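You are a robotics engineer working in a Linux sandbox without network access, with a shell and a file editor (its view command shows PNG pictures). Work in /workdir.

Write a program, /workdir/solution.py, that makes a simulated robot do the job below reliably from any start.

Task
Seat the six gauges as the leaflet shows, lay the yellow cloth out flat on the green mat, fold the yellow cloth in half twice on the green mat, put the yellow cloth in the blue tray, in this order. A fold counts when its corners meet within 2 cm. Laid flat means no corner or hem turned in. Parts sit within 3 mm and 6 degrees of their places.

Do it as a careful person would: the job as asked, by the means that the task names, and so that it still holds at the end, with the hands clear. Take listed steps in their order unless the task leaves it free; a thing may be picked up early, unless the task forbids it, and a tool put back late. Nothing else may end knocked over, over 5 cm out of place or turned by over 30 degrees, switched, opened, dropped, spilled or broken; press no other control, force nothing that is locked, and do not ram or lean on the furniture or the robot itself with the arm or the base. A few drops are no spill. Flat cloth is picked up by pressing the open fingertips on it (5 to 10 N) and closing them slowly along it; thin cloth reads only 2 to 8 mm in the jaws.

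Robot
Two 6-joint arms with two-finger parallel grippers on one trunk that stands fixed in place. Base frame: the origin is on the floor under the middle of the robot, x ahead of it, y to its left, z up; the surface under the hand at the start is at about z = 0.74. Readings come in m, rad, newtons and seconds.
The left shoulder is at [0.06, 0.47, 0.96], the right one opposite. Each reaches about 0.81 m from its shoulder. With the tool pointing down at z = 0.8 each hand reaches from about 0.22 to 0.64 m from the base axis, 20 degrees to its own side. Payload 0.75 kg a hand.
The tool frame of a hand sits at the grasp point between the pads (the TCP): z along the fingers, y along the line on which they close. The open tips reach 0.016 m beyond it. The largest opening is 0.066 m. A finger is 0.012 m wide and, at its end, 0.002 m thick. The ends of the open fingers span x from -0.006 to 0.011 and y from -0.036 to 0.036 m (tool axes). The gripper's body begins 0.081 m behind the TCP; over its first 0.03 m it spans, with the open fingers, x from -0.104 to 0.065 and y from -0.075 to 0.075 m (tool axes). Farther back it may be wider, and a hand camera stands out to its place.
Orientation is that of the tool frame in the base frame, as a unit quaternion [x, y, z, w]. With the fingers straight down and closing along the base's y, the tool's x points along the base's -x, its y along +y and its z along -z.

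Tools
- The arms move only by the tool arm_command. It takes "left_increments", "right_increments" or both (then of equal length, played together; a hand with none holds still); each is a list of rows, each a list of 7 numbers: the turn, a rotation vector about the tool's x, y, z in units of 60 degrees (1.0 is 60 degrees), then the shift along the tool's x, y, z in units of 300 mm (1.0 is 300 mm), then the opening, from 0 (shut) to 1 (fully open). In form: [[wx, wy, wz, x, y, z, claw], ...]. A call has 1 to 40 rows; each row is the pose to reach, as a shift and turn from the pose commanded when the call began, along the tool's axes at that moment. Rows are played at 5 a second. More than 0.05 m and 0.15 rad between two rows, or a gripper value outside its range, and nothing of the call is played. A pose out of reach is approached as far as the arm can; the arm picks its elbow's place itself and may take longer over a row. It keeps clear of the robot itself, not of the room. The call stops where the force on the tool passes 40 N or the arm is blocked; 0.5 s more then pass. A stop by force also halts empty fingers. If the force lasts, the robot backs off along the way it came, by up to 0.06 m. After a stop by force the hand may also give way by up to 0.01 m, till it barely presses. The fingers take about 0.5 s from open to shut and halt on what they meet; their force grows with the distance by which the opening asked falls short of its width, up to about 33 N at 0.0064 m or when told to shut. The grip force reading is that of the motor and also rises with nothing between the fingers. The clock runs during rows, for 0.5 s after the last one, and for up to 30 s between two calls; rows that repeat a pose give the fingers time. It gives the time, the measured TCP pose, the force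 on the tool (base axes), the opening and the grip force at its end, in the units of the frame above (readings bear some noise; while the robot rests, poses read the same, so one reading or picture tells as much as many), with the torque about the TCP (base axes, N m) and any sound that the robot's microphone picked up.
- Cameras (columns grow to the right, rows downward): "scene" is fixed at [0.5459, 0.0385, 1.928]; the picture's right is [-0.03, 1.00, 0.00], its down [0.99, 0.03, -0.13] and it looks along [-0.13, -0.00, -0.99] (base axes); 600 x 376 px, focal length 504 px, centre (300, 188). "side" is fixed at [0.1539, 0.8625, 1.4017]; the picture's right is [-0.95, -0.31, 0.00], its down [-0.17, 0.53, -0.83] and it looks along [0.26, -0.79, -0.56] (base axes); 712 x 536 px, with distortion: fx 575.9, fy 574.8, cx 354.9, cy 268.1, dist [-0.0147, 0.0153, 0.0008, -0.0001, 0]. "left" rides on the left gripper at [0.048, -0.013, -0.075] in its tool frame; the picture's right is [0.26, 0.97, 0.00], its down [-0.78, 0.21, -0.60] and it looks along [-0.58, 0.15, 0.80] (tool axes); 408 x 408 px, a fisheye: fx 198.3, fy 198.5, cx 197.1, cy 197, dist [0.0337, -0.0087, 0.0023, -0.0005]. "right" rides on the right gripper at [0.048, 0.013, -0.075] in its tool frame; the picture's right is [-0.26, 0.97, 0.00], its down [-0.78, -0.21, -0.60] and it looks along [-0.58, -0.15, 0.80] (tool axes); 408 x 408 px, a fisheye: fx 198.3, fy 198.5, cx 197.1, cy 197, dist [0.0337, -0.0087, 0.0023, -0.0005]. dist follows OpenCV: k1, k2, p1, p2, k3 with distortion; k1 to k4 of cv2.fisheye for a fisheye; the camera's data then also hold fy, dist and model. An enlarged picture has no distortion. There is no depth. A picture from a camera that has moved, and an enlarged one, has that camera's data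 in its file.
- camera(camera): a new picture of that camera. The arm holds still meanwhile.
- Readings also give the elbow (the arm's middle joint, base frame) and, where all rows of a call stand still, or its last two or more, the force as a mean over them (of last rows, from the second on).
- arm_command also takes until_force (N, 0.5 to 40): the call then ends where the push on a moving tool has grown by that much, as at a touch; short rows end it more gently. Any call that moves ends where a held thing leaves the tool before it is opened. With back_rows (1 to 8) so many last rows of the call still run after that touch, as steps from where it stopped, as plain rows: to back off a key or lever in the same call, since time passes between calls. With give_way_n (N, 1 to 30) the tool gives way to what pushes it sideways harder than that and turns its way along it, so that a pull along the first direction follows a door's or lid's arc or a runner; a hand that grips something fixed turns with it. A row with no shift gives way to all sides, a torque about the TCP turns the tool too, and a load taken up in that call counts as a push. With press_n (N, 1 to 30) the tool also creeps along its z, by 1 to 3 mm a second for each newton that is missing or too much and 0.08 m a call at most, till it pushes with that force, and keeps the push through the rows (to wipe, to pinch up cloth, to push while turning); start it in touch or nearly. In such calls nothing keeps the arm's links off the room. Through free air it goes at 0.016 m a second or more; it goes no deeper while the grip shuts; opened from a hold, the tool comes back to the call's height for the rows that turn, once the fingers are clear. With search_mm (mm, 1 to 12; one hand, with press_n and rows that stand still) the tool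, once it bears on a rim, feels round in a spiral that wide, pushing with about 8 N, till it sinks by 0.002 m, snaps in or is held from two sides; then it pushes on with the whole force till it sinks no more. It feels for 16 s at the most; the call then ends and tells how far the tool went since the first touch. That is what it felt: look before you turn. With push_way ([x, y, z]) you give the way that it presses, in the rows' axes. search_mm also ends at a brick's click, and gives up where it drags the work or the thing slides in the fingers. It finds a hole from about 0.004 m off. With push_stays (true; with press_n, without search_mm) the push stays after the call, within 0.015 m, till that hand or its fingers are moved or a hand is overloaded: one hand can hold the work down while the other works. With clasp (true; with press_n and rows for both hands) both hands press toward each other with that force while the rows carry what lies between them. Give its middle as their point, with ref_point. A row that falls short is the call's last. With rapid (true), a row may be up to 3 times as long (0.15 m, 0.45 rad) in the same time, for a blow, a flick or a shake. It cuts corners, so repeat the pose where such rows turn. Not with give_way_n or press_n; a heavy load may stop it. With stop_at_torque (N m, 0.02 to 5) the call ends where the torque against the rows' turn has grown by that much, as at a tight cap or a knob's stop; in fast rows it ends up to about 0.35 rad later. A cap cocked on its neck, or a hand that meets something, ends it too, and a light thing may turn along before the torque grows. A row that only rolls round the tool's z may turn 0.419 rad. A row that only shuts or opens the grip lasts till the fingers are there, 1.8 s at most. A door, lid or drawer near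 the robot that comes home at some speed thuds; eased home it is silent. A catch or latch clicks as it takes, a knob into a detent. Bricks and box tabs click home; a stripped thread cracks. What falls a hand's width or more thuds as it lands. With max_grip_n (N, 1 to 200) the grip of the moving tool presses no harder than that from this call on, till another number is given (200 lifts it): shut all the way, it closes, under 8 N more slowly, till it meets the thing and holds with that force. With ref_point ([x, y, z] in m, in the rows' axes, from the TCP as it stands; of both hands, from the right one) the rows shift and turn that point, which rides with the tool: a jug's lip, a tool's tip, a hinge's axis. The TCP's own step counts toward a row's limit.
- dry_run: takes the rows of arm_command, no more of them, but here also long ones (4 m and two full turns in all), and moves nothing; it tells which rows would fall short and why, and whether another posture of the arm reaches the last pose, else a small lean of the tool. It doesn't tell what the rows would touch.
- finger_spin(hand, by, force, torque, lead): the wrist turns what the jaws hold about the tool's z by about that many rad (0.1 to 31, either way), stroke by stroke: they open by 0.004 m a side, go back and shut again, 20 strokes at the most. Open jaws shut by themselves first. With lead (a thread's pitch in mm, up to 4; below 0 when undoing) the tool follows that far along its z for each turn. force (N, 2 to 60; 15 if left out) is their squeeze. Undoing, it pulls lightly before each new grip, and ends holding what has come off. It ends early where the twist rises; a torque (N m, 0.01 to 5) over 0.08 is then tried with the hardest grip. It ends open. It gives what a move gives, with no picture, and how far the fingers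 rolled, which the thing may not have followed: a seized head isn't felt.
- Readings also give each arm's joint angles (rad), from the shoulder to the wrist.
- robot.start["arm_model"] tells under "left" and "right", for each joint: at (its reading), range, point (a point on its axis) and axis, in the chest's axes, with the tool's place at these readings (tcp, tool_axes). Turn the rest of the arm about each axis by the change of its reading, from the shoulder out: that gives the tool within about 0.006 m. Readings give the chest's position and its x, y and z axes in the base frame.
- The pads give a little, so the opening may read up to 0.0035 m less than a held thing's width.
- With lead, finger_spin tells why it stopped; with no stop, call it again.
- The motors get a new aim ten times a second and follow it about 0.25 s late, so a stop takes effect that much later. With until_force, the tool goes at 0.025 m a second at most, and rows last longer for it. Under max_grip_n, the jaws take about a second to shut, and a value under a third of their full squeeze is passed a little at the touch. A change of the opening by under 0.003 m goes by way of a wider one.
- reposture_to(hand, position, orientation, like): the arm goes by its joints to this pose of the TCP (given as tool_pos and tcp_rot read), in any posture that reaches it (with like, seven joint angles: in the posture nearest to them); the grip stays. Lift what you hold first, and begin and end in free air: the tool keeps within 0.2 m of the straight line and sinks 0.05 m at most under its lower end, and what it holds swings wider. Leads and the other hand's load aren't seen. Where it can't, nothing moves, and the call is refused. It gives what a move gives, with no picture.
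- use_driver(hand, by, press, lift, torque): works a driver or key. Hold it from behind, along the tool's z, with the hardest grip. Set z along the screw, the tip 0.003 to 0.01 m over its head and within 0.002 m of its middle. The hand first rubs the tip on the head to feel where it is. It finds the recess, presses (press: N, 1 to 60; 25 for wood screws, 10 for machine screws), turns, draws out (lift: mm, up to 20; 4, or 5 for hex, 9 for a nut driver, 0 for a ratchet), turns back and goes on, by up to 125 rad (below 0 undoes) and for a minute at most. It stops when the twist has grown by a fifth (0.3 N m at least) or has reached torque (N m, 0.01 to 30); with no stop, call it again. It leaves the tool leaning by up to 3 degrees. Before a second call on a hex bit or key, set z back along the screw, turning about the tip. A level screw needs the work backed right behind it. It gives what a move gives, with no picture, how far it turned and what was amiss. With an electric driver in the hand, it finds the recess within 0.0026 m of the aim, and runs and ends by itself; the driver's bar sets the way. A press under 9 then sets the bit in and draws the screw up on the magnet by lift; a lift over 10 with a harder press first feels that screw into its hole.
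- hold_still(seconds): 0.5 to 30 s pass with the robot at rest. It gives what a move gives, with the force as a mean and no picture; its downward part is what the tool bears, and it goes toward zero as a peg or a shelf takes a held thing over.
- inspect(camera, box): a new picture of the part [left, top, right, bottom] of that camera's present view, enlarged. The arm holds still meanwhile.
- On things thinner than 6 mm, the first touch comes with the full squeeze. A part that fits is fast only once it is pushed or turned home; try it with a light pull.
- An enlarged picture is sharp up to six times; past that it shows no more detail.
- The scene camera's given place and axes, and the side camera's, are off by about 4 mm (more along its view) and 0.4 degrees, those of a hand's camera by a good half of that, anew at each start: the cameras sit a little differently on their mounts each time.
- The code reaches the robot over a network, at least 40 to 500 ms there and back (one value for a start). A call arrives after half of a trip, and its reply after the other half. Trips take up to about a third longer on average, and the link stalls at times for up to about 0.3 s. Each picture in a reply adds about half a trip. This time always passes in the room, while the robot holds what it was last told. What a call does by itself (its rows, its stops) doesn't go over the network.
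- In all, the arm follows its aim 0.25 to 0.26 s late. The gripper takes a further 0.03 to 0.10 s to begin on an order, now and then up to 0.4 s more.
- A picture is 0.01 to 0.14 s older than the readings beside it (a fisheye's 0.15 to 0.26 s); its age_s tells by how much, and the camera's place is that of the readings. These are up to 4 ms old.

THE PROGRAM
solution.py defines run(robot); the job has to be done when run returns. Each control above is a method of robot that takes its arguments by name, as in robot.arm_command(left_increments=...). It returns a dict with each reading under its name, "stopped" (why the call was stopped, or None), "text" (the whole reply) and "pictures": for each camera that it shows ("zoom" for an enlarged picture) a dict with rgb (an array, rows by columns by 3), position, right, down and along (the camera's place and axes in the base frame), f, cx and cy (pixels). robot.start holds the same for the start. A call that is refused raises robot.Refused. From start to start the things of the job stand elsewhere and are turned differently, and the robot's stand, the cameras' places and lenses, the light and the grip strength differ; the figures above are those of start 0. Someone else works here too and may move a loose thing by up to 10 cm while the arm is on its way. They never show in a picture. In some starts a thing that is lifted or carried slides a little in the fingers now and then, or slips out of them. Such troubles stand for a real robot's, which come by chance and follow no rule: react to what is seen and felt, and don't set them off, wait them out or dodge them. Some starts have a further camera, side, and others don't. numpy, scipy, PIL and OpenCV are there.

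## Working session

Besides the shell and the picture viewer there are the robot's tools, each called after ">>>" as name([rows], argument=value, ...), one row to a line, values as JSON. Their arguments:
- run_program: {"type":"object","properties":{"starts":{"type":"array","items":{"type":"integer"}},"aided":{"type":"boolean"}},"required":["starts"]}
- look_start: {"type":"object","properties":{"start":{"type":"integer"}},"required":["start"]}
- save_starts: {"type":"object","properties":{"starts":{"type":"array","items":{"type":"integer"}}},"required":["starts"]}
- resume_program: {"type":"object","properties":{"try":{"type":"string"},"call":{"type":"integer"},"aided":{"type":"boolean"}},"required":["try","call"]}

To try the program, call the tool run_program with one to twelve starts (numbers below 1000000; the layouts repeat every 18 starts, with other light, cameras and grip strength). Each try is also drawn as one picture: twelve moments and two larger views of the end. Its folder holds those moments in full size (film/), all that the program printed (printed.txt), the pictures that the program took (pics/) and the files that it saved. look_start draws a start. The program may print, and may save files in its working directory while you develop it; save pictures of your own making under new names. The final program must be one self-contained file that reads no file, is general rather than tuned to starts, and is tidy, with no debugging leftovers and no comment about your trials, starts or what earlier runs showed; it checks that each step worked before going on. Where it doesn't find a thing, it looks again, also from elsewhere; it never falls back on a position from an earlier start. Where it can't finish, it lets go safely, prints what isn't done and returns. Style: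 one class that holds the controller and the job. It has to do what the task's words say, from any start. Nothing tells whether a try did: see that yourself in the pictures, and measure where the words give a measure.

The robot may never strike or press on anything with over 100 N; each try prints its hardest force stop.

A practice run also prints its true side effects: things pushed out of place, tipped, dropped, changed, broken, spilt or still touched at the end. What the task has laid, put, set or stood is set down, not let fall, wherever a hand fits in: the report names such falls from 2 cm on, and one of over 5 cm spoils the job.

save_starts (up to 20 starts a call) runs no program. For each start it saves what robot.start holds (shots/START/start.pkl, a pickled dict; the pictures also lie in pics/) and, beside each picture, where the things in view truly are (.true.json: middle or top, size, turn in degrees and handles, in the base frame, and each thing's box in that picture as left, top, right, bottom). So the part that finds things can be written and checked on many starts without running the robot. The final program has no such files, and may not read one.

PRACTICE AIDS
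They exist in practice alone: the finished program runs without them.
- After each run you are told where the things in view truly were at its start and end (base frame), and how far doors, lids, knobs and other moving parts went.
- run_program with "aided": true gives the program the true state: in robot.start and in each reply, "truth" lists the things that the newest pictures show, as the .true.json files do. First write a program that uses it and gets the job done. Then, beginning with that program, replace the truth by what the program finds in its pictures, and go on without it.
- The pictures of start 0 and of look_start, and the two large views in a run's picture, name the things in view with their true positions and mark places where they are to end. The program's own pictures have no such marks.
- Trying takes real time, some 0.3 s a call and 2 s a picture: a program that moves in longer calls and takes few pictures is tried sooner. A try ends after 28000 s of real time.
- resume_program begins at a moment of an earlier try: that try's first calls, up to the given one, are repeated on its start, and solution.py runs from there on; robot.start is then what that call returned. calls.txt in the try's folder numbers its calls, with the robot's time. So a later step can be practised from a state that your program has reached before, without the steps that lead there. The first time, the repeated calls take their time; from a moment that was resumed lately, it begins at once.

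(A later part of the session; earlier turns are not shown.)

```bash
cd /workdir; python3 - <<'E'
import numpy as np
K={133:[[0.711,-0.338,0.745],[0.702,-0.34,0.748],[0.703,-0.344,0.754],[0.694,-0.352,0.747]],
134:[[0.729,-0.295,0.748],[0.726,-0.29,0.748],[0.73,-0.287,0.751],[0.725,-0.283,0.754]],
135:[[0.678,-0.312,0.745],[0.673,-0.293,0.752],[0.675,-0.303,0.749],[0.661,-0.292,0.745]],
136:[[0.767,-0.297,0.753],[0.765,-0.306,0.758],[0.757,-0.295,0.747],[0.76,-0.294,0.751]],
137:[[0.673,-0.356,0.749],[0.678,-0.362,0.755],[0.68,-0.369,0.751],[0.671,-0.358,0.745]],
138:[[0.705,-0.238,0.745],[0.709,-0.248,0.746],[0.707,-0.262,0.752],[0.704,-0.261,0.745]],
139:[[0.711,-0.349,0.755],[0.693,-0.365,0.746],[0.713,-0.35,0.748],[0.712,-0.35,0.754]],
140:[[0.708,-0.259,0.745],[0.707,-0.248,0.749],[0.71,-0.245,0.751],[0.704,-0.25,0.752]],
141:[[0.681,-0.316,0.75],[0.674,-0.314,0.748],[0.673,-0.303,0.745],[0.677,-0.308,0.761]],
142:[[0.721,-0.232,0.748],[0.716,-0.233,0.748],[0.711,-0.232,0.745],[0.723,-0.249,0.752]],
143:[[0.761,-0.29,0.748],[0.759,-0.297,0.752],[0.757,-0.304,0.745],[0.76,-0.31,0.745]]}
for s,k in K.items():
    k=np.array(k)*1e3; D=np.linalg.norm(k[:,None]-k,axis=2); print(s,'max %.1f xy %.1f'%(D.max(),np.linalg.norm(k[:,None,:2]-k[:,:2],axis=2).max()),'from mean %.1f'%np.linalg.norm(k-k.mean(0),axis=1).max(),'adjacent',[round(D[i,(i+1)%4]) for i in range(4)],'diag',round(D[0,2]),round(D[1,3]))
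E
ls runs/165_start132 runs/165_start132/pics | head -30; cat src/p4_gauges.py
```

```text
133 max 22.1 xy 22.0 from mean 12.1 adjacent [10, 7, 14, 22] diag 13 14
134 max 14.0 xy 12.6 from mean 7.3 adjacent [6, 6, 7, 14] diag 9 9
135 max 26.2 xy 26.2 from mean 13.8 adjacent [21, 11, 18, 26] diag 10 14
136 max 17.5 xy 13.6 from mean 10.2 adjacent [10, 17, 5, 8] diag 12 15
137 max 15.4 xy 14.8 from mean 9.0 adjacent [10, 8, 15, 5] diag 15 13
138 max 25.1 xy 24.1 from mean 14.4 adjacent [11, 15, 8, 23] diag 25 14
139 max 25.7 xy 25.0 from mean 18.9 adjacent [26, 25, 6, 2] diag 7 25
140 max 15.4 xy 14.1 from mean 9.5 adjacent [12, 5, 8, 12] diag 15 5
141 max 17.2 xy 15.3 from mean 10.3 adjacent [8, 11, 17, 14] diag 16 15
142 max 22.0 xy 20.8 from mean 14.1 adjacent [5, 6, 22, 18] diag 10 18
143 max 20.2 xy 20.0 from mean 10.4 adjacent [8, 10, 7, 20] diag 15 15
runs/165_start132:
calls.txt
film
film.png
pics
printed.txt
solution.py

runs/165_start132/pics:
000_left.json
000_left.png
000_right.json
000_right.png
000_scene.json
000_scene.png
000_side.json
000_side.png
002_scene.json
002_scene.png
003_zoom.json
003_zoom.png
004_zoom.json
004_zoom.png
005_zoom.json
005_zoom.png
006_zoom.json
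006_zoom.png
009_left.json
009_left.png
010_right.json
#BEGIN CONSTANTS
STAND_TOP = 0.77
PEG_TOP = 0.784
STAND_SIZE = np.array([0.112, 0.208])
PLUG_FOOT = 0.022
HANDLE_MIDDLE = 0.045
Gauge = namedtuple("Gauge", "name radius height bore seat seat_radius seat_z rim_z")
GAUGES = (Gauge("green plug", 0.010, 0.076, 0, (0.030, 0.076), 0.0105, 0.754, STAND_TOP),
          Gauge("orange plug", 0.012, 0.076, 0, (0.030, 0.028), 0.0125, 0.754, STAND_TOP),
          Gauge("blue plug", 0.014, 0.076, 0, (0.030, -0.022), 0.0145, 0.754, STAND_TOP),
          Gauge("black plug", 0.016, 0.076, 0, (0.030, -0.074), 0.0165, 0.754, STAND_TOP),
          Gauge("small ring", 0.0215, 0.016, 0.009, (-0.025, 0.048), 0.0086, STAND_TOP, PEG_TOP),
          Gauge("large ring", 0.0265, 0.020, 0.014, (-0.025, -0.044), 0.0136, STAND_TOP, PEG_TOP))
PAD = np.array([0.002, 0.0, 0.008])
ENTRY_LEAN = 10
MOST_GAUGE_ROUNDS = 20
#END CONSTANTS
    # ---------------------------------------------------------------- seeing the gauges

    @staticmethod
    def edge_field(image):
        """Edges as complex numbers with their direction doubled, about 1 strong along their ridge."""
        down, across = np.gradient(np.log(blur(image.astype(np.float32), 1.0) + 10), axis=(0, 1))
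        field = ((down + 1j * across) ** 2).sum(-1)
        return field / (cv2.dilate(np.abs(field).astype(np.float32), disc(3)) + 0.02 ** 2)

    def is_steel(self, rgb):
        red, yellow, light = self.tints(rgb)
        return (red > -0.2) & (red < 0.11) & (yellow < 0.15) & (yellow > -0.3) & (light > 4.3)

    def find_circle(self, pictures, guess, reach, z, radii, steel=None, step=0.0005, avoid=()):
        """The best place near a guess for concentric level circles with, perhaps, a band of steel: place and score."""
        half = np.ceil((np.ones(2) * reach + max(radii)) / step).astype(int) + 4
        points = self.plane(np.asarray(guess)[:2] - half * step, 2 * half + 1, z, step)
        image = self.mosaic(pictures, points)
        field = self.edge_field(image)
        size = int(max(radii) / step) + 2
        offset = np.arange(-size, size + 1)[:, None] + 1j * np.arange(-size, size + 1)
        rings = sum(np.clip(1 - np.abs(np.abs(offset) - radius / step), 0, 1) for radius in radii)
        kernel = rings / rings.sum() * np.exp(2j * np.angle(offset))
        score = sum(cv2.filter2D(part(field).astype(np.float32), -1, part(kernel)) for part in (np.real, np.imag))
        if steel:
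            band = (np.abs(offset) * step > steel[0]) & (np.abs(offset) * step < steel[1])
            score *= cv2.filter2D(self.is_steel(image).astype(np.float32), -1, band / band.sum())
        score[(np.abs(points[..., :2] - guess[:2]) > reach).any(-1)] = 0
        for middle, radius in avoid:
            score[length(points[..., :2] - middle[:2]) < radius] = 0
        row, column = np.clip(np.unravel_index(score.argmax(), score.shape), 1, np.array(score.shape) - 2)
        near = np.s_[row - 1:row + 2, column - 1:column + 2]
        weight = (score[near] - score[near].min() + 1e-9) ** 2
        return (points[near][..., :2] * weight[..., None]).sum((0, 1)) / weight.sum(), float(score.max())

    def find_gauge(self, pictures, gauge, foot, reach, **more):
        """Where near a guess an upright gauge has its foot, going by its top face: place and score."""
        radii = [gauge.radius, gauge.bore] if gauge.bore else [gauge.radius]
        steel = (max(gauge.bore + 0.002, 0.65 * gauge.radius), gauge.radius - 0.0012)
        place, score = self.find_circle(pictures, foot, reach, foot[2] + gauge.height, radii, steel, **more)
        return at(place, foot[2]), score

    def seat(self, gauge):
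        """Where the foot of a seated gauge is."""
        middle, yaw = self.stand
        return at(middle + gauge.seat @ np.array([way(yaw), way(yaw + 90)]), gauge.seat_z)

    def fit_seats(self, pictures, reach):
        """Fits the stand to its holes and pegs, or to the gauges that sit there. Returns how well each fits."""
        layout, found = np.array([complex(*gauge.seat) for gauge in GAUGES]), []
        for gauge in GAUGES:
            empty = self.find_circle(pictures, self.seat(gauge), reach, gauge.rim_z, [gauge.seat_radius])
            found.append(max(empty, self.find_gauge(pictures, gauge, self.seat(gauge), reach), key=lambda hit: hit[1]))
        marks, scores = np.array([complex(*place[:2]) for place, _ in found]), np.array([score for _, score in found])
        weights = scores ** 4 + 1e-9
        for _ in range(6):
            middles = np.average(layout, weights=weights), np.average(marks, weights=weights)
            spin = np.exp(1j * np.angle((weights * np.conj(layout - middles[0]) * (marks - middles[1])).sum()))
            middle = middles[1] - spin * middles[0]
            weights = scores ** 4 / (1 + (np.abs(middle + spin * layout - marks) / 0.001) ** 2) + 1e-9
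        self.stand = np.array([middle.real, middle.imag]), np.degrees(np.angle(spin))
        return weights ** 0.25

    def find_stand(self, pictures):
        """Finds the brown stand from above."""
        points = self.plane(self.mat + [-0.22, 0.04], (215, 300), STAND_TOP, 0.002)
        red, yellow, light = self.tints(self.mosaic(pictures, points))
        brown = ((red > 0.06) & (red > yellow) & (light < 5.05) & (light > 3.6)).astype(np.uint8)
        brown = largest_blob(cv2.morphologyEx(brown, cv2.MORPH_OPEN, disc(2)))
        if brown.sum() * 0.002 ** 2 < 0.006:
            raise Trouble("the gauge stand is not in view")
        middle, size, angle = cv2.minAreaRect(points[brown][:, :2].astype(np.float32))
        fits = []
        for yaw in angle + 90 * (size[0] > size[1]) + np.array([0, 180]):
            self.stand = np.array(middle), yaw
            fits.append(([self.fit_seats(pictures, reach) for reach in (0.012, 0.003)][-1], self.stand))
        quality, self.stand = max(fits, key=lambda fit: fit[0].sum())
        self.log("stand", quality, *self.stand)  #dbg
        if (quality > 0.4).sum() < 3:
            raise Trouble("the holes and pegs of the gauge stand are not in view")

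    def fit_edges(self, picture, edges, moves, spans, doubts):
        """Lays a model's edges, given as pairs of close points, on those of a picture. Each move tells how
        the points shift with one parameter. Returns the parameters and how well each point then fits."""
        field = self.edge_field(cv2.resize(picture["rgb"], None, fx=2, fy=2, interpolation=cv2.INTER_CUBIC))
        along = np.diff(self.project(picture, edges), axis=1)[:, 0] @ [1j, 1]
        crossing = -np.conj(along / np.abs(along)) ** 2
        moves = np.array([np.broadcast_to(move, edges[:, 0].shape) for move in moves])

        def fits(changes):
            pixels = 2 * self.project(picture, edges[:, 0] + np.tensordot(changes, moves, 1)) + 0.5
            return (ndimage.map_coordinates(field, [pixels[..., 1], pixels[..., 0]], order=1) * crossing).real

        def search(change, chosen, scale, count):
            changes = np.tile(change, (count ** len(chosen), 1))
            grid = list(itertools.product(np.linspace(-scale, scale, count), repeat=len(chosen)))
            changes[:, list(chosen)] += np.array(spans)[list(chosen)] * grid
            scores = fits(changes).mean(1) - 0.01 * np.log1p((changes / doubts) ** 2).sum(1)
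            return scores.max(), changes[scores.argmax()]

        results = []
        for order in ((0, 1), (2, 3)), ((2, 3), (0, 1)), ((0, 2), (1, 3)):
            change = np.zeros(len(moves))
            for chosen in order:
                change = search(change, chosen, 1, 37)[1]
            results.append(search(search(change, (0, 1, 2), 0.2, 9)[1], range(3, len(moves)), 0.3, 9))
        change = max(results, key=lambda result: result[0])[1]
        for scale, chosen in itertools.product((0.15, 0.06, 0.03), itertools.combinations(range(len(moves)), 2)):
            change = search(change, chosen, scale, 7)[1]
        return change, fits(change[None])[0]

    @staticmethod
    def arc(middle, radius, front, side, angles):
        """Edges along a circle."""
        return [[middle + radius * way(angle + nudge) @ [front, side] for nudge in (0, 1)] for angle in angles]

    def fit_stand(self, picture):
        """Fits the stand to a hand camera's picture. Returns how much higher than known it seems from there."""
        middle, yaw = self.stand
        edges = []
        for side in range(4):
            out, along = at(way(yaw + 90 * side), 0), at(way(yaw + 90 * side + 90), 0)
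            centre, half = at(middle, 0) + out * STAND_SIZE[side % 2] / 2, STAND_SIZE[1 - side % 2] / 2 - 0.01
            for z in [STAND_TOP] + [TABLE_Z] * int((picture["place"] - centre) @ out > 0.01):
                edges += [centre + z * UP + np.outer([slide, slide + 0.001], along) for slide in np.arange(-half, half, 0.004)]
        for gauge in GAUGES:
            edges += self.arc(at(self.seat(gauge), gauge.rim_z), gauge.seat_radius, *np.eye(3)[:2], range(0, 360, 20))
        edges = np.array(edges)
        edges = edges[length(self.project(picture, edges[:, 0]) - picture["centre"]) < 205]
        below = at(picture["place"], STAND_TOP)
        change, fits = self.fit_edges(picture, edges, [*np.eye(3)[:2], np.cross(UP, edges[:, 0] - below), UP],
                                      [0.007, 0.007, 0.05, 0.004], [0.004, 0.004, 0.02, 0.002])
        self.log("fit stand", change * [1e3, 1e3, 57.3, 1e3], (fits > 0.6).sum(), len(fits))  #dbg
        if (fits > 0.6).sum() < max(28, 0.15 * len(fits)):
            raise Trouble("the gauge stand is no longer where it stood")
        self.stand = middle + change[:2] + change[2] * np.cross(UP, at(middle, 0) - below)[:2], yaw + np.degrees(change[2])
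        return change[3]

    def fit_held(self, picture, gauge):
        """Fits the held gauge's rims to a picture, to renew its foot and its axis in the tool's axes."""
        place, axes = self.tool_pose("left", picture)
        up = axes @ self.held[1]
        top = place + axes @ self.held[0] + gauge.height * up
        side = unit(np.cross(up, picture["place"] - top))
        front = np.cross(side, up)
        rims = [(0, gauge.radius, 180), (gauge.height, gauge.radius, 66)]
        rims += [(0, gauge.bore, 180)] if gauge.bore else [(0.008, gauge.radius, 60), (gauge.height - PLUG_FOOT, gauge.radius, 110)]
        edges = np.concatenate([self.arc(top - depth * up, radius, front, side, range(-half, half, 6))
                                for depth, radius, half in rims])
        pad = place + axes @ PAD
        moves = [axes[:, 0], axes[:, 2], *(np.cross(axis, edges[:, 0] - pad) for axis in (side, front)), axes[:, 1]]
        change, fits = self.fit_edges(picture, edges, moves, [0.012, 0.012, 0.3, 0.15, 0.002], [0.002, 0.002, 0.05, 0.03, 0.001])
        self.log("held", gauge.name, change * [1e3, 1e3, 57.3, 57.3, 1e3], fits.mean())  #dbg
        if fits.mean() < 0.27:
            raise Trouble(f"the {gauge.name} gauge has shifted in the fingers")
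        swing = turn(change[2:4] @ [side, front] @ axes)
        self.held = PAD + swing @ (self.held[0] - PAD) + change[[0, 4, 1]], swing @ self.held[1]

    def on_stand(self, point, margin=0.0):
        middle, yaw = self.stand
        return (np.abs(np.array([way(yaw), way(yaw + 90)]) @ (point[:2] - middle)) < STAND_SIZE / 2 - margin).all()

    def unseen(self):
        return [gauge for gauge in GAUGES[::-1] if gauge not in self.places and gauge not in self.toppled]

    def spot_gauges(self, pictures, middle, reach):
        """Adds the gauges that pictures show to those known, the surest first."""
        for least in (0.65, 0.55, 0.48):
            for gauge in self.unseen():
                taken = [(place, other.radius + gauge.radius - 0.003) for other, place in self.places.items()]
                taken += [(place, 0.02) for other, place in self.missed[-4:] if other == gauge]
                place, score = self.find_gauge(pictures, gauge, at(middle, TABLE_Z), reach, step=MAP_STEP, avoid=taken)
                if score <= least and gauge.bore:
                    place, score = self.find_gauge(pictures, gauge, at(self.stand[0], PEG_TOP), 0.11, step=MAP_STEP, avoid=taken)
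                if score > least:
                    self.places[gauge] = self.along_sight(pictures[0], gauge, place)
            for plug in [gauge for gauge in self.unseen() if not gauge.bore]:
                found = self.find_toppled(pictures, plug, at(middle, TABLE_Z + plug.radius), reach, least + 0.1)
                if found:
                    raised = at(self.on_plane(pictures[0], self.project(pictures[0], found[0]), STAND_TOP + plug.radius), STAND_TOP + plug.radius)
                    self.toppled[plug] = raised if self.on_stand(raised) else found[0], found[1]

    def find_toppled(self, pictures, plug, guess, reach, least):
        """Where near a guess a plug lies on its side: the middle of its handle and the heading of its foot, or None."""
        points = self.plane(guess[:2] - reach, (2 * np.ones(2) * reach / MAP_STEP).astype(int), guess[2])
        image = self.mosaic(pictures, points)
        red, yellow, light = self.tints(image)
        painted = {"green": (red < -0.62) & (yellow > 0.2), "orange": red > 0.42, "blue": (yellow < -0.3) & (light > 3.8),
                   "black": (light < 4.5) & (np.abs(red) < 0.15) & (np.abs(yellow) < 0.2)}[plug.name.split()[0]]
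        painted = cv2.morphologyEx(cv2.morphologyEx(painted.astype(np.uint8), cv2.MORPH_OPEN, disc(1)), cv2.MORPH_CLOSE, disc(4))
        labels, count = ndimage.label(cv2.morphologyEx(painted, cv2.MORPH_OPEN, disc(4)))
        steel, hits = ndimage.uniform_filter(self.is_steel(image).astype(float), 5), []
        probes = [(along, across * plug.radius) for along in (0.028, 0.034, 0.04) for across in (-0.5, 0, 0.5)]
        probes += [(0.036, -plug.radius - 0.007), (0.036, plug.radius + 0.007), (0.053, 0), (-0.038, 0)]
< truncated lines 254-365 >
        for _ in range(3):
            self.trim("left")
            self.move(pace=0.012, left=[{"to": grip + UP * 0.035}, {"to": grip}])
            miss = self.pose("left")[0] - grip
            if length(miss[:2]) < 0.0025 and abs(miss[2]) < 0.003:
                return

    def hover(self, gauge, axes):
        """Looks at a gauge from just above it. Returns where its foot is, or None if it is in its seat."""
        foot = self.places[gauge]
        raised = self.on_stand(foot, -0.01)
        self.reach_over("left", self.grip_place(gauge, foot, axes) + UP * (0.06 if raised else 0.045), axes, self.claw_for(gauge, 0.016))
        picture = self.locate("left")
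        if raised:
            self.fit_stand(picture)
            if self.sits(picture, gauge):
                return None
            guesses = [self.along_sight(self.overhead, gauge, foot, z) for z in np.arange(TABLE_Z, PEG_TOP + 0.006, 0.002)]
            hits = [self.find_gauge([picture], gauge, guess, 0.003) for guess in guesses]
            foot = max(zip(hits, guesses), key=lambda hit: hit[0][1] - 40 * length(hit[0][0] - hit[1]))[0][0]
        place, score = self.find_gauge([picture], gauge, foot, 0.01)
        self.log("hover", gauge.name, place, (place - foot) * 1e3, score); self.dump("hover", picture=picture, gauge=gauge.name, foot=foot)  #dbg
        if score < 0.42:
            self.missed.append((gauge, self.along_sight(self.overhead, gauge, self.places[gauge], TABLE_Z)))
            raise Trouble(f"the {gauge.name} gauge is no longer where it stood")
        return place

    def pick_gauge(self, gauge, foot, axes):
        """Grips a gauge that stands upright, and notes its foot and its axis in the tool's axes."""
        self.lower_to(self.grip_place(gauge, foot, axes))
        place, axes = self.pose("left")
        self.move(rest=0, left={"claw": 0, "rows": 2})
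        self.log("GRIP", gauge.name, self.opening("left"), (foot - place) @ axes * 1e3)  #dbg
        if abs(self.opening("left") - 2 * gauge.radius + 0.001) > 0.0025:
            raise Trouble(f"the fingers missed the {gauge.name} gauge")
        self.held = (foot - place) @ axes * [1, 0, 1], UP @ axes

    def sight(self, gauge):
        """Looks at the held gauge and at the stand. Returns where the gauge's foot is from its seat's rim."""
        picture = self.locate("left")
        self.dump("sight", picture=picture, gauge=gauge.name, held=self.held, stand=self.stand)  #dbg
        self.fit_held(picture, gauge)
        rise = self.fit_stand(picture)
        place, axes = self.tool_pose("left", picture)
        self.log("SIGHT", (place + axes @ self.held[0] - at(self.seat(gauge), gauge.rim_z + rise)) * 1e3, np.degrees((axes @ self.held[1])[:2]))  #dbg
        return place + axes @ self.held[0] - at(self.seat(gauge), gauge.rim_z + rise)

    def foot_to(self, point, axes, lean=np.zeros(3)):
        """A waypoint near these tool axes that stands the held gauge on a point, upright but for a lean."""
        foot, up = self.held
        axes = turn(lean) @ turn(np.cross(axes @ up, UP)) @ axes
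        return {"to": point - axes @ foot, "axes": axes}

    def enter_seat(self, gauge, axes):
        """Slides the tilted gauge outward and down to its seat, where its low edge catches and centres it."""
        ahead = unit(at(axes[:, 2], 0))
        frame = np.array([ahead, np.cross(UP, ahead), UP])
        lean = frame[1] * np.radians(-ENTRY_LEAN if gauge.bore else ENTRY_LEAN)
        self.carry(at(self.seat(gauge) - 0.02 * ahead, gauge.rim_z + 0.03), axes)
        self.sight(gauge)
        self.trim("left", self.held[0])
        for aside in (0, 0, 0.0007, -0.0007, 0, 0.0014, -0.0014):
            rim, start = at(self.seat(gauge), gauge.rim_z), np.array([-0.006, aside, 0.004])
            if self.stretch("left", *self.foot_to(rim, axes, lean).values())[1] < 0.22:
                raise Trouble(f"the {gauge.name} gauge has turned in the fingers")
            self.move(pace=0.007, left=[self.foot_to(rim + shift @ frame, axes, lean)
                                        for shift in ([-0.018, aside, 0.022], [-0.012, aside, 0.011])])
            self.move(pace=0.004, left={"by": start @ frame - self.sight(gauge)})
            off = frame @ self.sight(gauge) - start
            self.log("MISS", 0, off * 1e3)  #dbg
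            if abs(off[1]) < 0.0018 and off[0] < 0.003:
                steps = np.array([[0.005, 0, -0.0037] - off, [0.003, 0, -0.002], [0.0005, 0, -0.003]])
                self.move(pace=0.003, left=[{"by": step @ frame} for step in steps])
                off = self.sight(gauge)
                self.log("TRY", frame @ off * 1e3, np.degrees(frame[:2] @ self.pose("left")[1] @ self.held[1]))  #dbg
                if length(off[:2]) < 0.0028 and -0.002 <= off[2] < 0.0007:
                    self.move(pace=0.003, left=self.foot_to(at(self.seat(gauge), gauge.rim_z - 0.005), axes))
                    off = self.sight(gauge)
                    self.log("MORE", frame @ off * 1e3, np.degrees(frame[:2] @ self.pose("left")[1] @ self.held[1]))  #dbg
                if length(off[:2]) < 0.003 and off[2] < -0.002:
                    self.move(pace=0.004, left=[self.foot_to(self.seat(gauge) + UP * depth, axes) for depth in (0.009, -0.001)])
                    off = self.sight(gauge)
                    self.log("DEEP", frame @ off * 1e3, np.degrees(frame[:2] @ self.pose("left")[1] @ self.held[1]))  #dbg
                    if length(off[:2]) < 0.004 and gauge.rim_z + off[2] < gauge.seat_z + 0.006:
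                        return
            self.move(pace=0.007, rest=0, left={"by": UP * (0.014 - off[2])})
        raise Trouble(f"the {gauge.name} gauge does not enter its seat")

    def release(self, gauge):
        self.held = None
        self.move(rest=0, left={"claw": self.claw_for(gauge, 0.008), "rows": 2})
        self.move(pace=0.015, left={"by": UP * 0.05})

    def carry(self, point, axes):
        """Carries the held gauge, over the others if it is far, until its foot is at a point."""
        place, now_axes = self.goal["left"]
        foot, route = place + now_axes @ self.held[0], []
        for part in np.linspace(0, 1, 4 * int(length((point - foot)[:2]) > 0.03)):
            turned = turn(part * turn_of(axes @ now_axes.T)) @ now_axes
            for lean in np.radians(range(0, 50, 3)):
                waypoint = self.foot_to(at(foot + part * (point - foot), 0.845), turned, lean * turned[:, 1])
                if self.stretch("left", waypoint["to"], waypoint["axes"])[1] > 0.4:
                    break
            route.append(waypoint)
        self.move(pace=0.03, left=route + [self.foot_to(point, axes)])

    def free_place(self, gauge, pitch, room):
        """A place with room around it where the hand can stand a gauge with this lean: its foot and the hand's heading."""
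        posts = self.posts(but=gauge)
        spots = self.plane(self.mat + [-0.15, 0.06], (8, 14), TABLE_Z, 0.03).reshape(-1, 3)
        rooms = (length(spots[:, None, :2] - posts[:, :2]) - posts[:, 2]).min(1)
        plans = [(*self.grip_yaw(gauge, spot, pitch, posts, 0.008), spot, free) for spot, free in zip(spots, rooms)
                 if free > room and self.on_mat(spot, 0.035) == self.on_mat(spot, -0.035) and not self.on_stand(spot)]
        plans = [(cost - 200 * min(free, 0.1) - 5 * self.on_mat(spot), spot, yaw) for cost, yaw, spot, free in plans if yaw is not None]
        if not plans:
            raise Trouble(f"there is no free place for the {gauge.name} gauge")
        _, spot, yaw = min(plans, key=lambda plan: plan[0])
        return at(spot, self.ground(spot)), yaw

    def stand_on(self, gauge, foot, axes):
        """Stands the held gauge on a place below it."""
        self.carry(foot + UP * 0.03, axes)
        with contextlib.suppress(Trouble):
            self.fit_held(self.locate("left"), gauge)
        self.trim("left", self.held[0])
        self.move(pace=0.006, left=self.foot_to(foot - UP * 0.002, axes))
        self.release(gauge)

    def set_down(self, gauge):
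        """Stands the held gauge on a free place that is in easy reach."""
        pitch = np.degrees(np.arctan2(-self.held[1][0], -self.held[1][2]))
        foot, yaw = self.free_place(gauge, pitch, 0.04)
        self.stand_on(gauge, foot, tool_axes(yaw, pitch))

    @staticmethod
    def handle_place(middle, axes, ground):
        """Where the tool is when it holds a lying plug by the handle, with its fingertips clear of the ground."""
        place = middle - axes @ PAD
        lowest = min((place + axes @ [x, 0, TIP_LENGTH])[2] for x in (-0.006, 0.011))
        return place + UP * max(0, ground + 0.003 - lowest)

    def plan_handle_grip(self, plug):
        """How to grip a toppled plug, leaning toward its foot as far as may be: that lean, and whether the hand faces the foot (1 or -1)."""
        (middle, yaw), posts = self.toppled[plug], self.posts(but=plug)
        posts = posts[posts[:, 3] > middle[2]]
        for least_gap, lean, facing in itertools.product((0.006, 0.0, -0.004), (45, 39, 33, 0, 12, -12, 22, -22, -33), (1, -1)):
            axes = tool_axes(yaw + 90 - 90 * facing, lean * facing)
            place = self.handle_place(middle, axes, middle[2] - plug.radius)
            swing = wrap(yaw + 90 - 90 * facing - self.bearing("left", place))
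            distances, bends = np.array([self.stretch("left", place + UP * rise, axes) for rise in (0, 0.12)]).T
            if (lean * facing > -35 and abs(swing) < 135 and 0.22 < distances.min() and distances.max() < 0.565 and 0.35 < bends.min()
                    and bends.max() < 2.1 and self.clears_trunk(place, axes)
                    and self.clearance(place, axes, 2 * plug.radius + 0.012, posts) > least_gap):
                return lean, facing
        raise Trouble(f"the {plug.name} gauge has fallen where the hand cannot take it")

    def stand_up(self, plug):
        """Stands a toppled plug on a free place. If the hand cannot lean far enough for that where it lies,
        it is first laid there crosswise."""
        (middle, yaw), (lean, facing) = self.toppled[plug], self.plan_handle_grip(plug)
        ground, upright = middle[2] - plug.radius, lean > 30
        foot, new_yaw = self.free_place(plug, facing * (lean - 90) * upright, 0.075)
        if not upright:
            new_yaw = self.bearing("left", foot) + np.copysign(90, wrap(yaw + 90 - 90 * facing - self.bearing("left", middle)))
        self.log("STAND UP", plug.name, lean, facing, foot, new_yaw)  #dbg
        axes = tool_axes(yaw + 90 - 90 * facing, lean * facing)
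        self.reach_over("left", self.handle_place(middle, axes, ground) + UP * 0.07, axes, self.claw_for(plug, 0.012))
        found = self.find_toppled([self.locate("left")], plug, middle, 0.075, 0.4)
        if found and abs(wrap(found[1] - yaw)) < 15:
            middle, yaw = found
        axes = tool_axes(yaw + 90 - 90 * facing, lean * facing)
        self.move(left={"to": self.handle_place(middle, axes, ground) + UP * 0.05, "axes": axes})
        self.lower_to(self.handle_place(middle, axes, ground))
        place, axes = self.pose("left")
        self.move(rest=0, left={"claw": 0, "rows": 2})
        self.log("GRIP handle", self.opening("left"), (middle - place) @ axes * 1e3)  #dbg
        if self.opening("left") < 0.8 * plug.radius:
            raise Trouble(f"the fingers missed the {plug.name} gauge")
        handle, up = (middle - place) @ axes * [1, 0, 1], unit(at(-way(yaw), 0) @ axes * [1, 0, 1])
        self.move(pace=0.025, left=[{"by": UP * 0.12}, {"to": at(foot, 0.89), "axes": self.easy_axes("left", at(foot, 0.89), new_yaw)}])
        if upright:
            self.held = handle - HANDLE_MIDDLE * up, up
            axes = tool_axes(new_yaw, facing * (lean - 90))
            self.move(pace=0.025, left=self.foot_to(foot + UP * 0.06, axes))
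            self.stand_on(plug, foot, axes)
        else:
            axes = tool_axes(new_yaw, lean * facing)
            self.move(pace=0.025, left={"to": foot + UP * (plug.radius + 0.05) - axes @ handle, "axes": axes})
            self.lower_to(foot + UP * plug.radius - axes @ handle)
            self.release(plug)

    def free_hand(self):
        """Opens the left hand, after lowering whatever gauge it still holds onto what is below."""
        if self.held is not None and self.opening("left") > 0.01:
            place, axes = self.goal["left"]
            with contextlib.suppress(Trouble):
                self.move(pace=0.008, options={"until_force": 15},
                          left=self.foot_to(at(place + axes @ self.held[0], TABLE_Z - 0.002), axes))
        self.held = None
        self.move(rest=0, left={"claw": max(self.claw["left"], min(1.0, (self.opening("left") + 0.008) / MAX_OPENING))})

    def seat_gauge(self, gauge):
        """Takes one gauge to its seat; if that fails while it is held, it is set down again."""
        take, put = self.plan_transfer(gauge)
        foot = self.hover(gauge, take)
        if foot is not None:
            self.pick_gauge(gauge, foot, take)
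            try:
                self.enter_seat(gauge, put)
            except Trouble as trouble:
                self.log("TROUBLE held", trouble)  #dbg
                if self.opening("left") > gauge.radius:
                    self.set_down(gauge)
                raise
            self.release(gauge)
            picture = self.locate("left")
            self.fit_stand(picture)
            if not self.sits(picture, gauge):
                raise Trouble(f"the {gauge.name} gauge does not sit in its place")
        self.seated.append(gauge)
        self.places[gauge] = self.seat(gauge)

    def seat_gauges(self):
        """Seats the plugs and then the rings, as the leaflet shows, and checks them from above.
        A gauge that gives trouble again and again is left till last."""
        self.persist(self.look_at_gauges)
        troubles = dict.fromkeys(GAUGES, 0)
        for _ in range(MOST_GAUGE_ROUNDS):
            for gauge in sorted(GAUGES, key=lambda gauge: (troubles[gauge] // 2, gauge not in self.toppled)):
                try:
                    self.save_state(f"g{self.robot._n}")  #dbg
                    if gauge in self.toppled:
                        self.stand_up(gauge)
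                        break
                    if gauge not in self.seated:
                        self.seat_gauge(gauge)
                except self.mishaps as trouble:
                    print("Trying again:", trouble)
                    self.log("TROUBLE", trouble)  #dbg
                    troubles[gauge] += 1
                    with contextlib.suppress(*self.mishaps):
                        self.free_hand()
                    break
            self.persist(self.look_at_gauges)
            if len(self.seated) == len(GAUGES):
                return
        raise Trouble("not all gauges could be seated")
```

View /workdir/runs/165_start132/film.png

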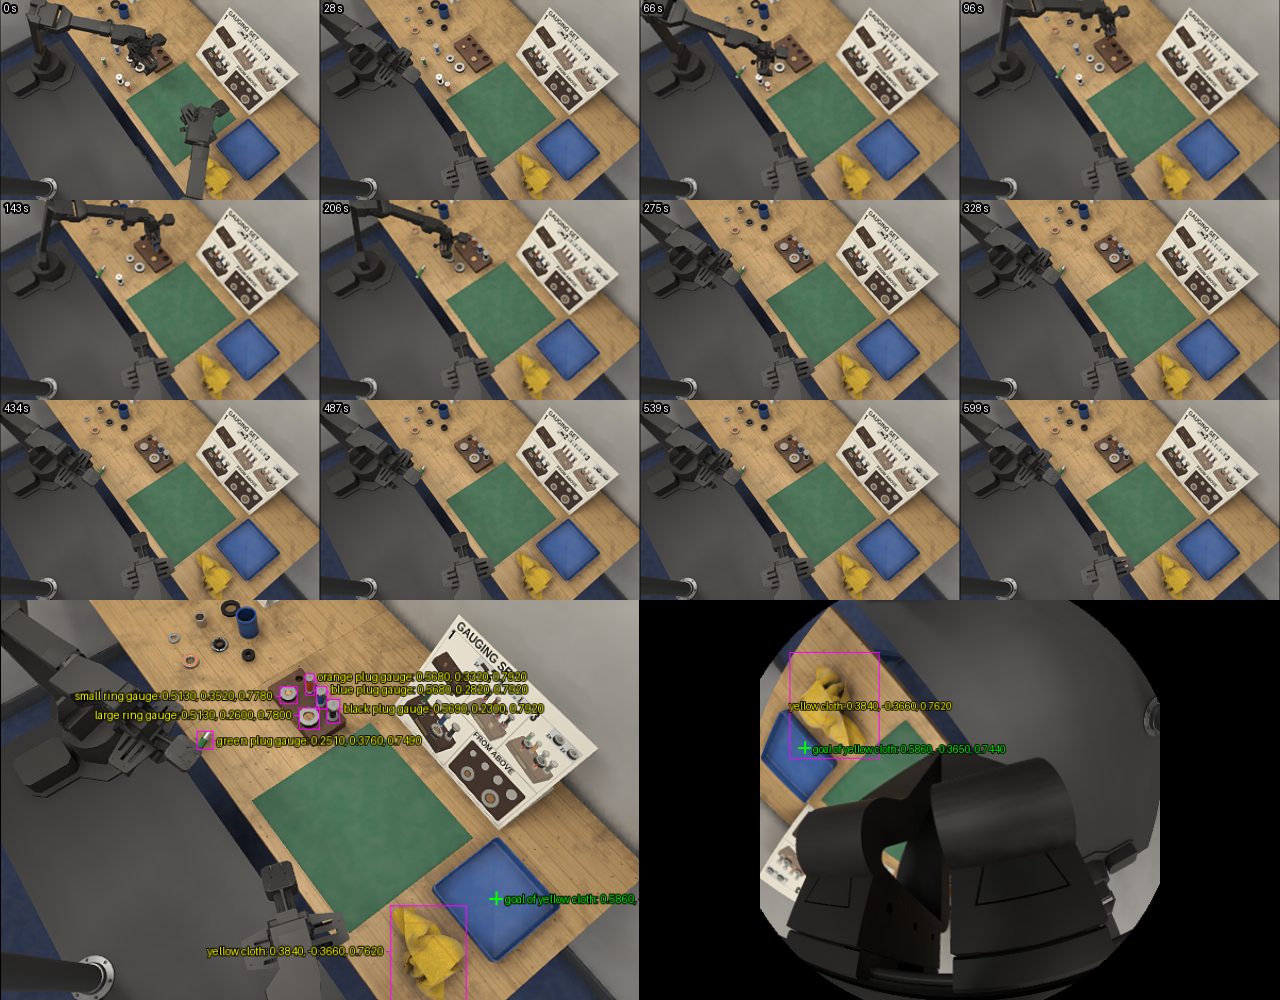

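```bash
cd /workdir; head -c 900 runs/165_start135/calls.txt; echo; tail -n 6 runs/165_start135/calls.txt | cut -c1-300; cat runs/165_start135/pics/003_zoom.json | head -c 600; echo; cat src/p3_room.py | head -150; sed -n '/def find_toppled/,/def grip_yaw/p' src/p4_gauges.py | head -90
```

```text
1 2.9 s arm_command
2 3.2 s camera
3 3.8 s inspect
4 4.2 s inspect
5 4.7 s inspect
6 5.1 s inspect
7 5.6 s inspect
8 6.0 s inspect
9 9.8 s arm_command
10 10.1 s camera
11 10.9 s camera
12 14.0 s arm_command
13 14.3 s camera
14 15.0 s camera
15 17.9 s arm_command
16 18.2 s camera
17 19.0 s camera
18 21.6 s arm_command
19 21.9 s camera
20 22.6 s camera
21 25.8 s arm_command
22 26.1 s camera
23 26.6 s inspect
24 27.0 s inspect
25 27.5 s inspect
26 27.9 s inspect
27 32.5 s arm_command
28 32.8 s camera
29 35.1 s arm_command
30 37.0 s arm_command
31 41.0 s arm_command
32 41.3 s camera
33 44.6 s arm_command
34 44.9 s camera
35 47.6 s arm_command
36 47.9 s camera
37 51.2 s arm_command
38 51.5 s camera
39 55.7 s arm_command
40 56.0 s camera
41 58.5 s arm_command
42 60.3 s arm_command
43 60.6 s camera
44 63.9 s arm_command
45 64.2 s camera
46 66.5 s arm_command
47 68.7 s arm_command
48 70.9 s arm_
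334 655.7 s arm_command
335 657.5 s arm_command
336 659.5 s arm_command
337 663.5 s arm_command
338 663.8 s camera
339 664.3 s inspect
{"position": [0.6088, 0.1532, 1.9483], "right": [-0.4035, 0.915, 0.0], "down": [0.8991, 0.3965, -0.1854], "along": [-0.1696, -0.0748, -0.9827], "f": 1208.0, "cx": 657.6, "cy": 366.2, "age_s": 0.04}
    # ---------------------------------------------------------------- keeping clear

    @staticmethod
    def gripper_shape(opening):
        """Points on the gripper's outside, in tool axes."""
        def block(x, y, z, counts):
            return list(itertools.product(*(np.linspace(*span, count) for span, count in zip((x, y, z), counts))))

        points = (block((-0.035, 0.035), (-0.075, 0.075), (-0.072, -0.105), (5, 9, 2))
                  + block((0.03, 0.062), (-0.025, 0.025), (-0.066, -0.09), (3, 4, 2))
                  + block((-0.11, -0.03), (-0.025, 0.025), (-0.095, -0.14), (5, 3, 2))
                  + block((-0.035, 0.035), (-0.035, 0.035), (-0.12, -0.22), (3, 3, 4)))
        for z in np.linspace(TIP_LENGTH, -0.065, 9):
            flare = min(1.0, (TIP_LENGTH - z) / 0.061)
            for side in (-1, 1):
                points += block((-0.005 - 0.018 * flare, 0.009 + 0.018 * flare),
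                                (side * opening / 2, side * (opening / 2 + 0.003 + 0.027 * flare)), (z, z), (4, 3, 1))
        return np.array(points)

    def clearance(self, place, axes, opening, posts):
        """The least gap between the gripper and upright posts, each given as (x, y, radius, top)."""
        points, posts = place + self.gripper_shape(opening) @ axes.T, np.reshape(posts, (-1, 4))
        posts = posts[length(posts[:, :2] - place[:2]) < 0.25]
        points = points[points[:, 2] < posts[:, 3].max(initial=0) + 0.03]
        beside = length(points[:, None, :2] - posts[:, :2]) - posts[:, 2]
        above = points[:, 2:] - posts[:, 3]
        return np.where((beside > 0) & (above > 0), np.hypot(beside, above), np.maximum(beside, above)).min(initial=0.03)

    @staticmethod
    def clears_trunk(place, axes):
        return length((place - WRIST_LENGTH * axes[:, 2])[:2]) > 0.25

    def hand_gap(self, poses):
        """The least gap between the two grippers at these poses."""
        one, other = (place + self.gripper_shape(0.05)[::2] @ axes.T for place, axes in poses)
        return length(one[:, None] - other).min()

    @staticmethod
    def tips_to(point, axes, **more):
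        """A waypoint that brings the fingertips, rather than the grasp point, to a point."""
        return {"to": np.asarray(point) - axes @ TIPS, "axes": axes, **more}

    def tips(self, hand):
        place, axes = self.goal[hand]
        return place + axes @ TIPS

    def reach_over(self, hand, place, axes, claw):
        """Brings a hand down to a pose from above."""
        now, now_axes = self.goal[hand]
        route = [{"to": at(now, max(now[2], 0.88)), "claw": claw}] if now[2] < 0.88 and length((place - now)[:2]) > 0.05 else []
        if length((place - now)[:2]) > 0.05:
            route.append({"to": at(place, max(place[2], 0.89)), "axes": axes, "claw": claw})
        self.move(**{hand: route + [{"to": place, "axes": axes, "claw": claw}]})

    def look_from(self, hand, middle, z=0.92):
        """A hand camera's picture of the bench around a point."""
        place = at(middle - [0.03, 0], z)
        self.reach_over(hand, place, self.easy_axes(hand, place, pitch=15), 1.0)
        return self.locate(hand)
    def find_toppled(self, pictures, plug, guess, reach, least):
        """Where near a guess a plug lies on its side: the middle of its handle and the heading of its foot, or None."""
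        points = self.plane(guess[:2] - reach, (2 * np.ones(2) * reach / MAP_STEP).astype(int), guess[2])
        image = self.mosaic(pictures, points)
        red, yellow, light = self.tints(image)
        painted = {"green": (red < -0.62) & (yellow > 0.2), "orange": red > 0.42, "blue": (yellow < -0.3) & (light > 3.8),
                   "black": (light < 4.5) & (np.abs(red) < 0.15) & (np.abs(yellow) < 0.2)}[plug.name.split()[0]]
        painted = cv2.morphologyEx(cv2.morphologyEx(painted.astype(np.uint8), cv2.MORPH_OPEN, disc(1)), cv2.MORPH_CLOSE, disc(4))
        labels, count = ndimage.label(cv2.morphologyEx(painted, cv2.MORPH_OPEN, disc(4)))
        steel, hits = ndimage.uniform_filter(self.is_steel(image).astype(float), 5), []
        probes = [(along, across * plug.radius) for along in (0.028, 0.034, 0.04) for across in (-0.5, 0, 0.5)]
        probes += [(0.036, -plug.radius - 0.007), (0.036, plug.radius + 0.007), (0.053, 0), (-0.038, 0)]
        for label in range(1, count + 1):
            middle, size, angle = cv2.minAreaRect(points[labels == label][:, :2].astype(np.float32))
            if 0.036 < max(size) < 0.056 and 0.7 * plug.radius < min(size) < 2.2 * plug.radius:
                for yaw in angle + 90 * (size[0] < size[1]) + np.array([0, 180]):
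                    cells = (middle + probes @ np.array([way(yaw), way(yaw + 90)]) - points[0, 0, :2]) / MAP_STEP
                    shares = ndimage.map_coordinates(steel, cells.T, order=1)
                    hits.append((shares[:9].mean() - 0.6 * shares[9:].mean(), at(middle, guess[2]), yaw))
        self.log("toppled?", plug.name, [(round(h[0], 2), np.round(h[1], 3).tolist(), round(h[2])) for h in hits])  #dbg
        score, middle, yaw = max(hits, key=lambda hit: hit[0], default=(0, None, None))
        return (middle, yaw) if score > least else None

    def along_sight(self, picture, gauge, foot, z=None):
        """The foot of a gauge whose top looks as if it stood at this one, if it is at another height."""
        pixel = self.project(picture, foot + UP * gauge.height)
        if z is None:
            z = STAND_TOP if self.on_stand(self.along_sight(picture, gauge, foot, STAND_TOP)) else self.ground(foot)
        return at(self.on_plane(picture, pixel, z + gauge.height), z)

    def look_at_gauges(self):
        """Finds the stand, the gauges, and the outlines of everything else. What the overhead camera
        does not show, the left hand's camera looks for."""
        low, high = self.mat + [-0.22, 0.0], self.mat + [0.21, 0.64]
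        views = self.mat + [[-0.05, 0.46], [0.06, 0.34], [-0.07, 0.24]]
        self.park(*HANDS)
        pictures = [self.take("scene")] + self.take_tiles(low, high)
        self.dump("gauges", pictures=pictures, mat=self.mat, truth=self.robot._last.get("truth"))  #dbg
        try:
            self.find_stand(pictures)
        except Trouble:
            self.find_stand([self.look_from("left", views[1], 0.95)])
        self.overhead = pictures[0]
        self.seated = [gauge for gauge in self.seated if self.find_gauge(pictures, gauge, self.seat(gauge), 0.0025)[1] > 0.42]
        self.places = {gauge: self.seat(gauge) for gauge in self.seated}
        self.toppled = {}
        self.spot_gauges(pictures, (low + high) / 2, (high - low) / 2)
        for middle in views:
            if self.unseen():
                picture = self.look_from("left", middle)
                for gauge in self.unseen():
                    if self.sits(picture, gauge):
                        self.seated.append(gauge)
                        self.places[gauge] = self.seat(gauge)
                self.spot_gauges([picture], middle, 0.14)
        points = self.plane(low, ((high - low) / 0.002).astype(int), TABLE_Z + 0.01, 0.002)
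        things = cv2.morphologyEx(1 - self.is_bench(self.mosaic(pictures, points), 0), cv2.MORPH_OPEN, disc(2))
        seen = cv2.erode(self.sample(pictures[0], points)[1].astype(np.uint8), disc(4)) > 0
        self.outlines = points[(things > cv2.erode(things, disc(1))) & seen][::2, :2]
        self.log("gauges", {g.name: np.round(p, 4).tolist() for g, p in self.places.items()}, len(self.outlines))  #dbg

    def sits(self, picture, gauge):
        """Whether a hand camera's picture shows a gauge fully down in its seat."""
        place, score = self.find_gauge([picture], gauge, self.seat(gauge), 0.005)
        self.log("check", gauge.name, (place - self.seat(gauge)) * 1e3, score)  #dbg
        return score > 0.42 and length(place - self.seat(gauge)) < 0.004

    def posts(self, but=None):
        """The things around the stand as upright posts, leaving out one gauge."""
        outlines = self.outlines
        if but in self.places:
            outlines = outlines[length(outlines - self.places[but][:2]) > but.radius + 0.008]
        if but in self.toppled:
            middle, yaw = self.toppled[but]
            along, across = np.array([way(yaw), way(yaw + 90)]) @ (outlines - middle[:2]).T
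            outlines = outlines[(np.abs(along - 0.007) > 0.046) | (np.abs(across) > but.radius + 0.008)]
        posts = [(x, y, gauge.radius, z + gauge.height) for gauge, (x, y, z) in self.places.items() if gauge != but]
        return np.array(posts + [(*point, 0.001, STAND_TOP) for point in outlines])

    # ---------------------------------------------------------------- handling the gauges

    @staticmethod
    def grip_place(gauge, foot, axes):
        """Where the tool is when it holds a gauge whose foot is at this point."""
        return foot + UP * (0.0125 if gauge.bore else gauge.height - 0.004) - axes @ PAD

    def grip_yaw(self, gauge, foot, pitch, posts, play, lean=0):
```

```bash
cd /workdir; grep -n "def take\b\|def take(" -A22 src/p*.py | head -60; grep -n "def take_tiles" -A22 src/p*.py;  grep -n "def look_from" -A16 src/p*.py; grep -n "def park" -A22 src/p*.py; grep -n "def mosaic" -A26 src/p*.py
```

```text
src/p2_see.py:50:    def take(self, camera, points=None):
src/p2_see.py-51-        """A new picture; with points, an enlarged one that shows them. Its pose is the best one known."""
src/p2_see.py-52-        if points is None:
src/p2_see.py-53-            picture = self.frames[camera] = self.wrap_picture(self.robot.camera(camera=camera)["pictures"][camera], camera)
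src/p2_see.py-54-        else:
src/p2_see.py-55-            frame = self.frames[camera]
src/p2_see.py-56-            if camera in HANDS:
src/p2_see.py-57-                frame = dict(frame, **self.camera_pose(camera, *self.pose(camera)))
src/p2_see.py-58-            size = np.array(frame["rgb"].shape[1::-1])
src/p2_see.py-59-            pixels = self.project(frame, np.reshape(points, (-1, 3)))
src/p2_see.py-60-            low = np.clip(pixels.min(0), 0, size - 24)
src/p2_see.py-61-            picture = self.enlarge(camera, low, np.clip(pixels.max(0), low + 24, size))
src/p2_see.py-62-        if camera in HANDS:
src/p2_see.py-63-            picture["joints"] = self.picture_joints(camera, picture)
src/p2_see.py-64-            picture.update(self.camera_pose(camera, *self.true_forward(camera, picture["joints"])[:2]))
src/p2_see.py-65-        elif self.scene_pose:
src/p2_see.py-66-            picture.update(self.scene_pose)
src/p2_see.py-67-        self.trace_picture(camera, picture)  #dbg
src/p2_see.py-68-        return picture
src/p2_see.py-69-
src/p2_see.py-70-    def enlarge(self, camera, low, high):
src/p2_see.py-71-        reply = self.robot.inspect(camera=camera, box=[*map(float, low), *map(float, high)])
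src/p2_see.py-72-        return self.wrap_picture(reply["pictures"]["zoom"], camera)
src/p2_see.py:129:    def take_tiles(self, low, high):
src/p2_see.py-130-        """Enlarged overhead pictures that cover a part of the bench at about the map's fineness."""
src/p2_see.py-131-        frame = self.frames["scene"]
src/p2_see.py-132-        full = np.array(frame["rgb"].shape[1::-1])
src/p2_see.py-133-        size = full / min(6.0, (frame["place"][2] - TABLE_Z) / frame["f"][0] / MAP_STEP)
src/p2_see.py-134-        shape = np.ceil((np.asarray(high) - low) / 0.02).astype(int) + 1
src/p2_see.py-135-        pixels = self.project(frame, self.plane(low, shape, TABLE_Z, 0.02)).reshape(-1, 2)
src/p2_see.py-136-        pixels = pixels[((pixels > 0) & (pixels < full)).all(1)]
src/p2_see.py-137-        tiles = []
src/p2_see.py-138-        while len(pixels) > 3:
src/p2_see.py-139-            top = pixels[:, 1].min() - 2
src/p2_see.py-140-            corner = np.array([pixels[pixels[:, 1] < top + size[1] - 2, 0].min() - 2, top])
src/p2_see.py-141-            corner = np.clip(corner, 0, full - size)
src/p2_see.py-142-            tiles.append(dict(self.enlarge("scene", corner, corner + size), **self.scene_pose))
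src/p2_see.py-143-            pixels = pixels[~((pixels >= corner) & (pixels <= corner + size)).all(1)]
src/p2_see.py-144-        return tiles
src/p2_see.py-145-
src/p2_see.py-146-    def find_mat(self, pictures):
src/p2_see.py-147-        """The mat's middle and turn, and points on its edges with the side that each belongs to."""
src/p2_see.py-148-        points = self.plane(MAP_ORIGIN, MAP_SHAPE, MAT_Z)
src/p2_see.py-149-        image = self.mosaic(pictures, points)
src/p2_see.py-150-        mask = largest_blob(cv2.morphologyEx(self.is_mat(image).astype(np.uint8), cv2.MORPH_OPEN, disc(4)))
src/p2_see.py-151-        if mask.sum() * MAP_STEP ** 2 < 0.05:
src/p3_room.py:55:    def look_from(self, hand, middle, z=0.92):
src/p3_room.py-56-        """A hand camera's picture of the bench around a point."""
src/p3_room.py-57-        place = at(middle - [0.03, 0], z)
src/p3_room.py-58-        self.reach_over(hand, place, self.easy_axes(hand, place, pitch=15), 1.0)
src/p3_room.py-59-        return self.locate(hand)
src/p1_arm.py:225:    def park(self, *hands):
src/p1_arm.py-226-        """Raises the hands and draws them back out of the overhead camera's view."""
src/p1_arm.py-227-        routes = {}
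src/p1_arm.py-228-        for hand in hands:
src/p1_arm.py-229-            place, axes = self.goal[hand]
src/p1_arm.py-230-            raised = at(place, max(place[2], 0.92))
src/p1_arm.py-231-            if self.stretch(hand, raised, axes)[0] > 0.575:
src/p1_arm.py-232-                raised[:2] -= 0.03 * way(self.bearing(hand, place))
src/p1_arm.py-233-            between = np.array([min(place[0], 0.3), 0.25 * SIDE[hand], 1.04])
src/p1_arm.py-234-            routes[hand] = [{"to": raised}, {"to": between, "axes": self.easy_axes(hand, between)},
src/p1_arm.py-235-                            {"to": np.array([0.15, 0.22 * SIDE[hand], 1.06]), "axes": tool_axes(-70 * SIDE[hand])}]
src/p1_arm.py-236-            if length(place - routes[hand][2]["to"]) < 0.02:
src/p1_arm.py-237-                del routes[hand]
src/p1_arm.py-238-        try:
src/p1_arm.py-239-            if routes:
src/p1_arm.py-240-                self.move(pace=0.045, rest=0, **routes)
src/p1_arm.py-241-        except Trouble:
src/p1_arm.py-242-            for hand, (_, between, parked) in routes.items():
src/p1_arm.py-243-                self.regain_posture(hand, between["to"], between["axes"])
src/p1_arm.py-244-                self.move(pace=0.045, rest=0, **{hand: parked})
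src/p1_arm.py-245-
src/p2_see.py:122:    def mosaic(self, pictures, points):
src/p2_see.py-123-        image = np.zeros((*points.shape[:2], 3), np.uint8)
src/p2_see.py-124-        for picture in pictures:
src/p2_see.py-125-            part, seen = self.sample(picture, points)
src/p2_see.py-126-            image[seen] = part[seen]
src/p2_see.py-127-        return image
src/p2_see.py-128-
src/p2_see.py-129-    def take_tiles(self, low, high):
src/p2_see.py-130-        """Enlarged overhead pictures that cover a part of the bench at about the map's fineness."""
src/p2_see.py-131-        frame = self.frames["scene"]
src/p2_see.py-132-        full = np.array(frame["rgb"].shape[1::-1])
src/p2_see.py-133-        size = full / min(6.0, (frame["place"][2] - TABLE_Z) / frame["f"][0] / MAP_STEP)
src/p2_see.py-134-        shape = np.ceil((np.asarray(high) - low) / 0.02).astype(int) + 1
src/p2_see.py-135-        pixels = self.project(frame, self.plane(low, shape, TABLE_Z, 0.02)).reshape(-1, 2)
src/p2_see.py-136-        pixels = pixels[((pixels > 0) & (pixels < full)).all(1)]
src/p2_see.py-137-        tiles = []
src/p2_see.py-138-        while len(pixels) > 3:
src/p2_see.py-139-            top = pixels[:, 1].min() - 2
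src/p2_see.py-140-            corner = np.array([pixels[pixels[:, 1] < top + size[1] - 2, 0].min() - 2, top])
src/p2_see.py-141-            corner = np.clip(corner, 0, full - size)
src/p2_see.py-142-            tiles.append(dict(self.enlarge("scene", corner, corner + size), **self.scene_pose))
src/p2_see.py-143-            pixels = pixels[~((pixels >= corner) & (pixels <= corner + size)).all(1)]
src/p2_see.py-144-        return tiles
src/p2_see.py-145-
src/p2_see.py-146-    def find_mat(self, pictures):
src/p2_see.py-147-        """The mat's middle and turn, and points on its edges with the side that each belongs to."""
src/p2_see.py-148-        points = self.plane(MAP_ORIGIN, MAP_SHAPE, MAT_Z)
```

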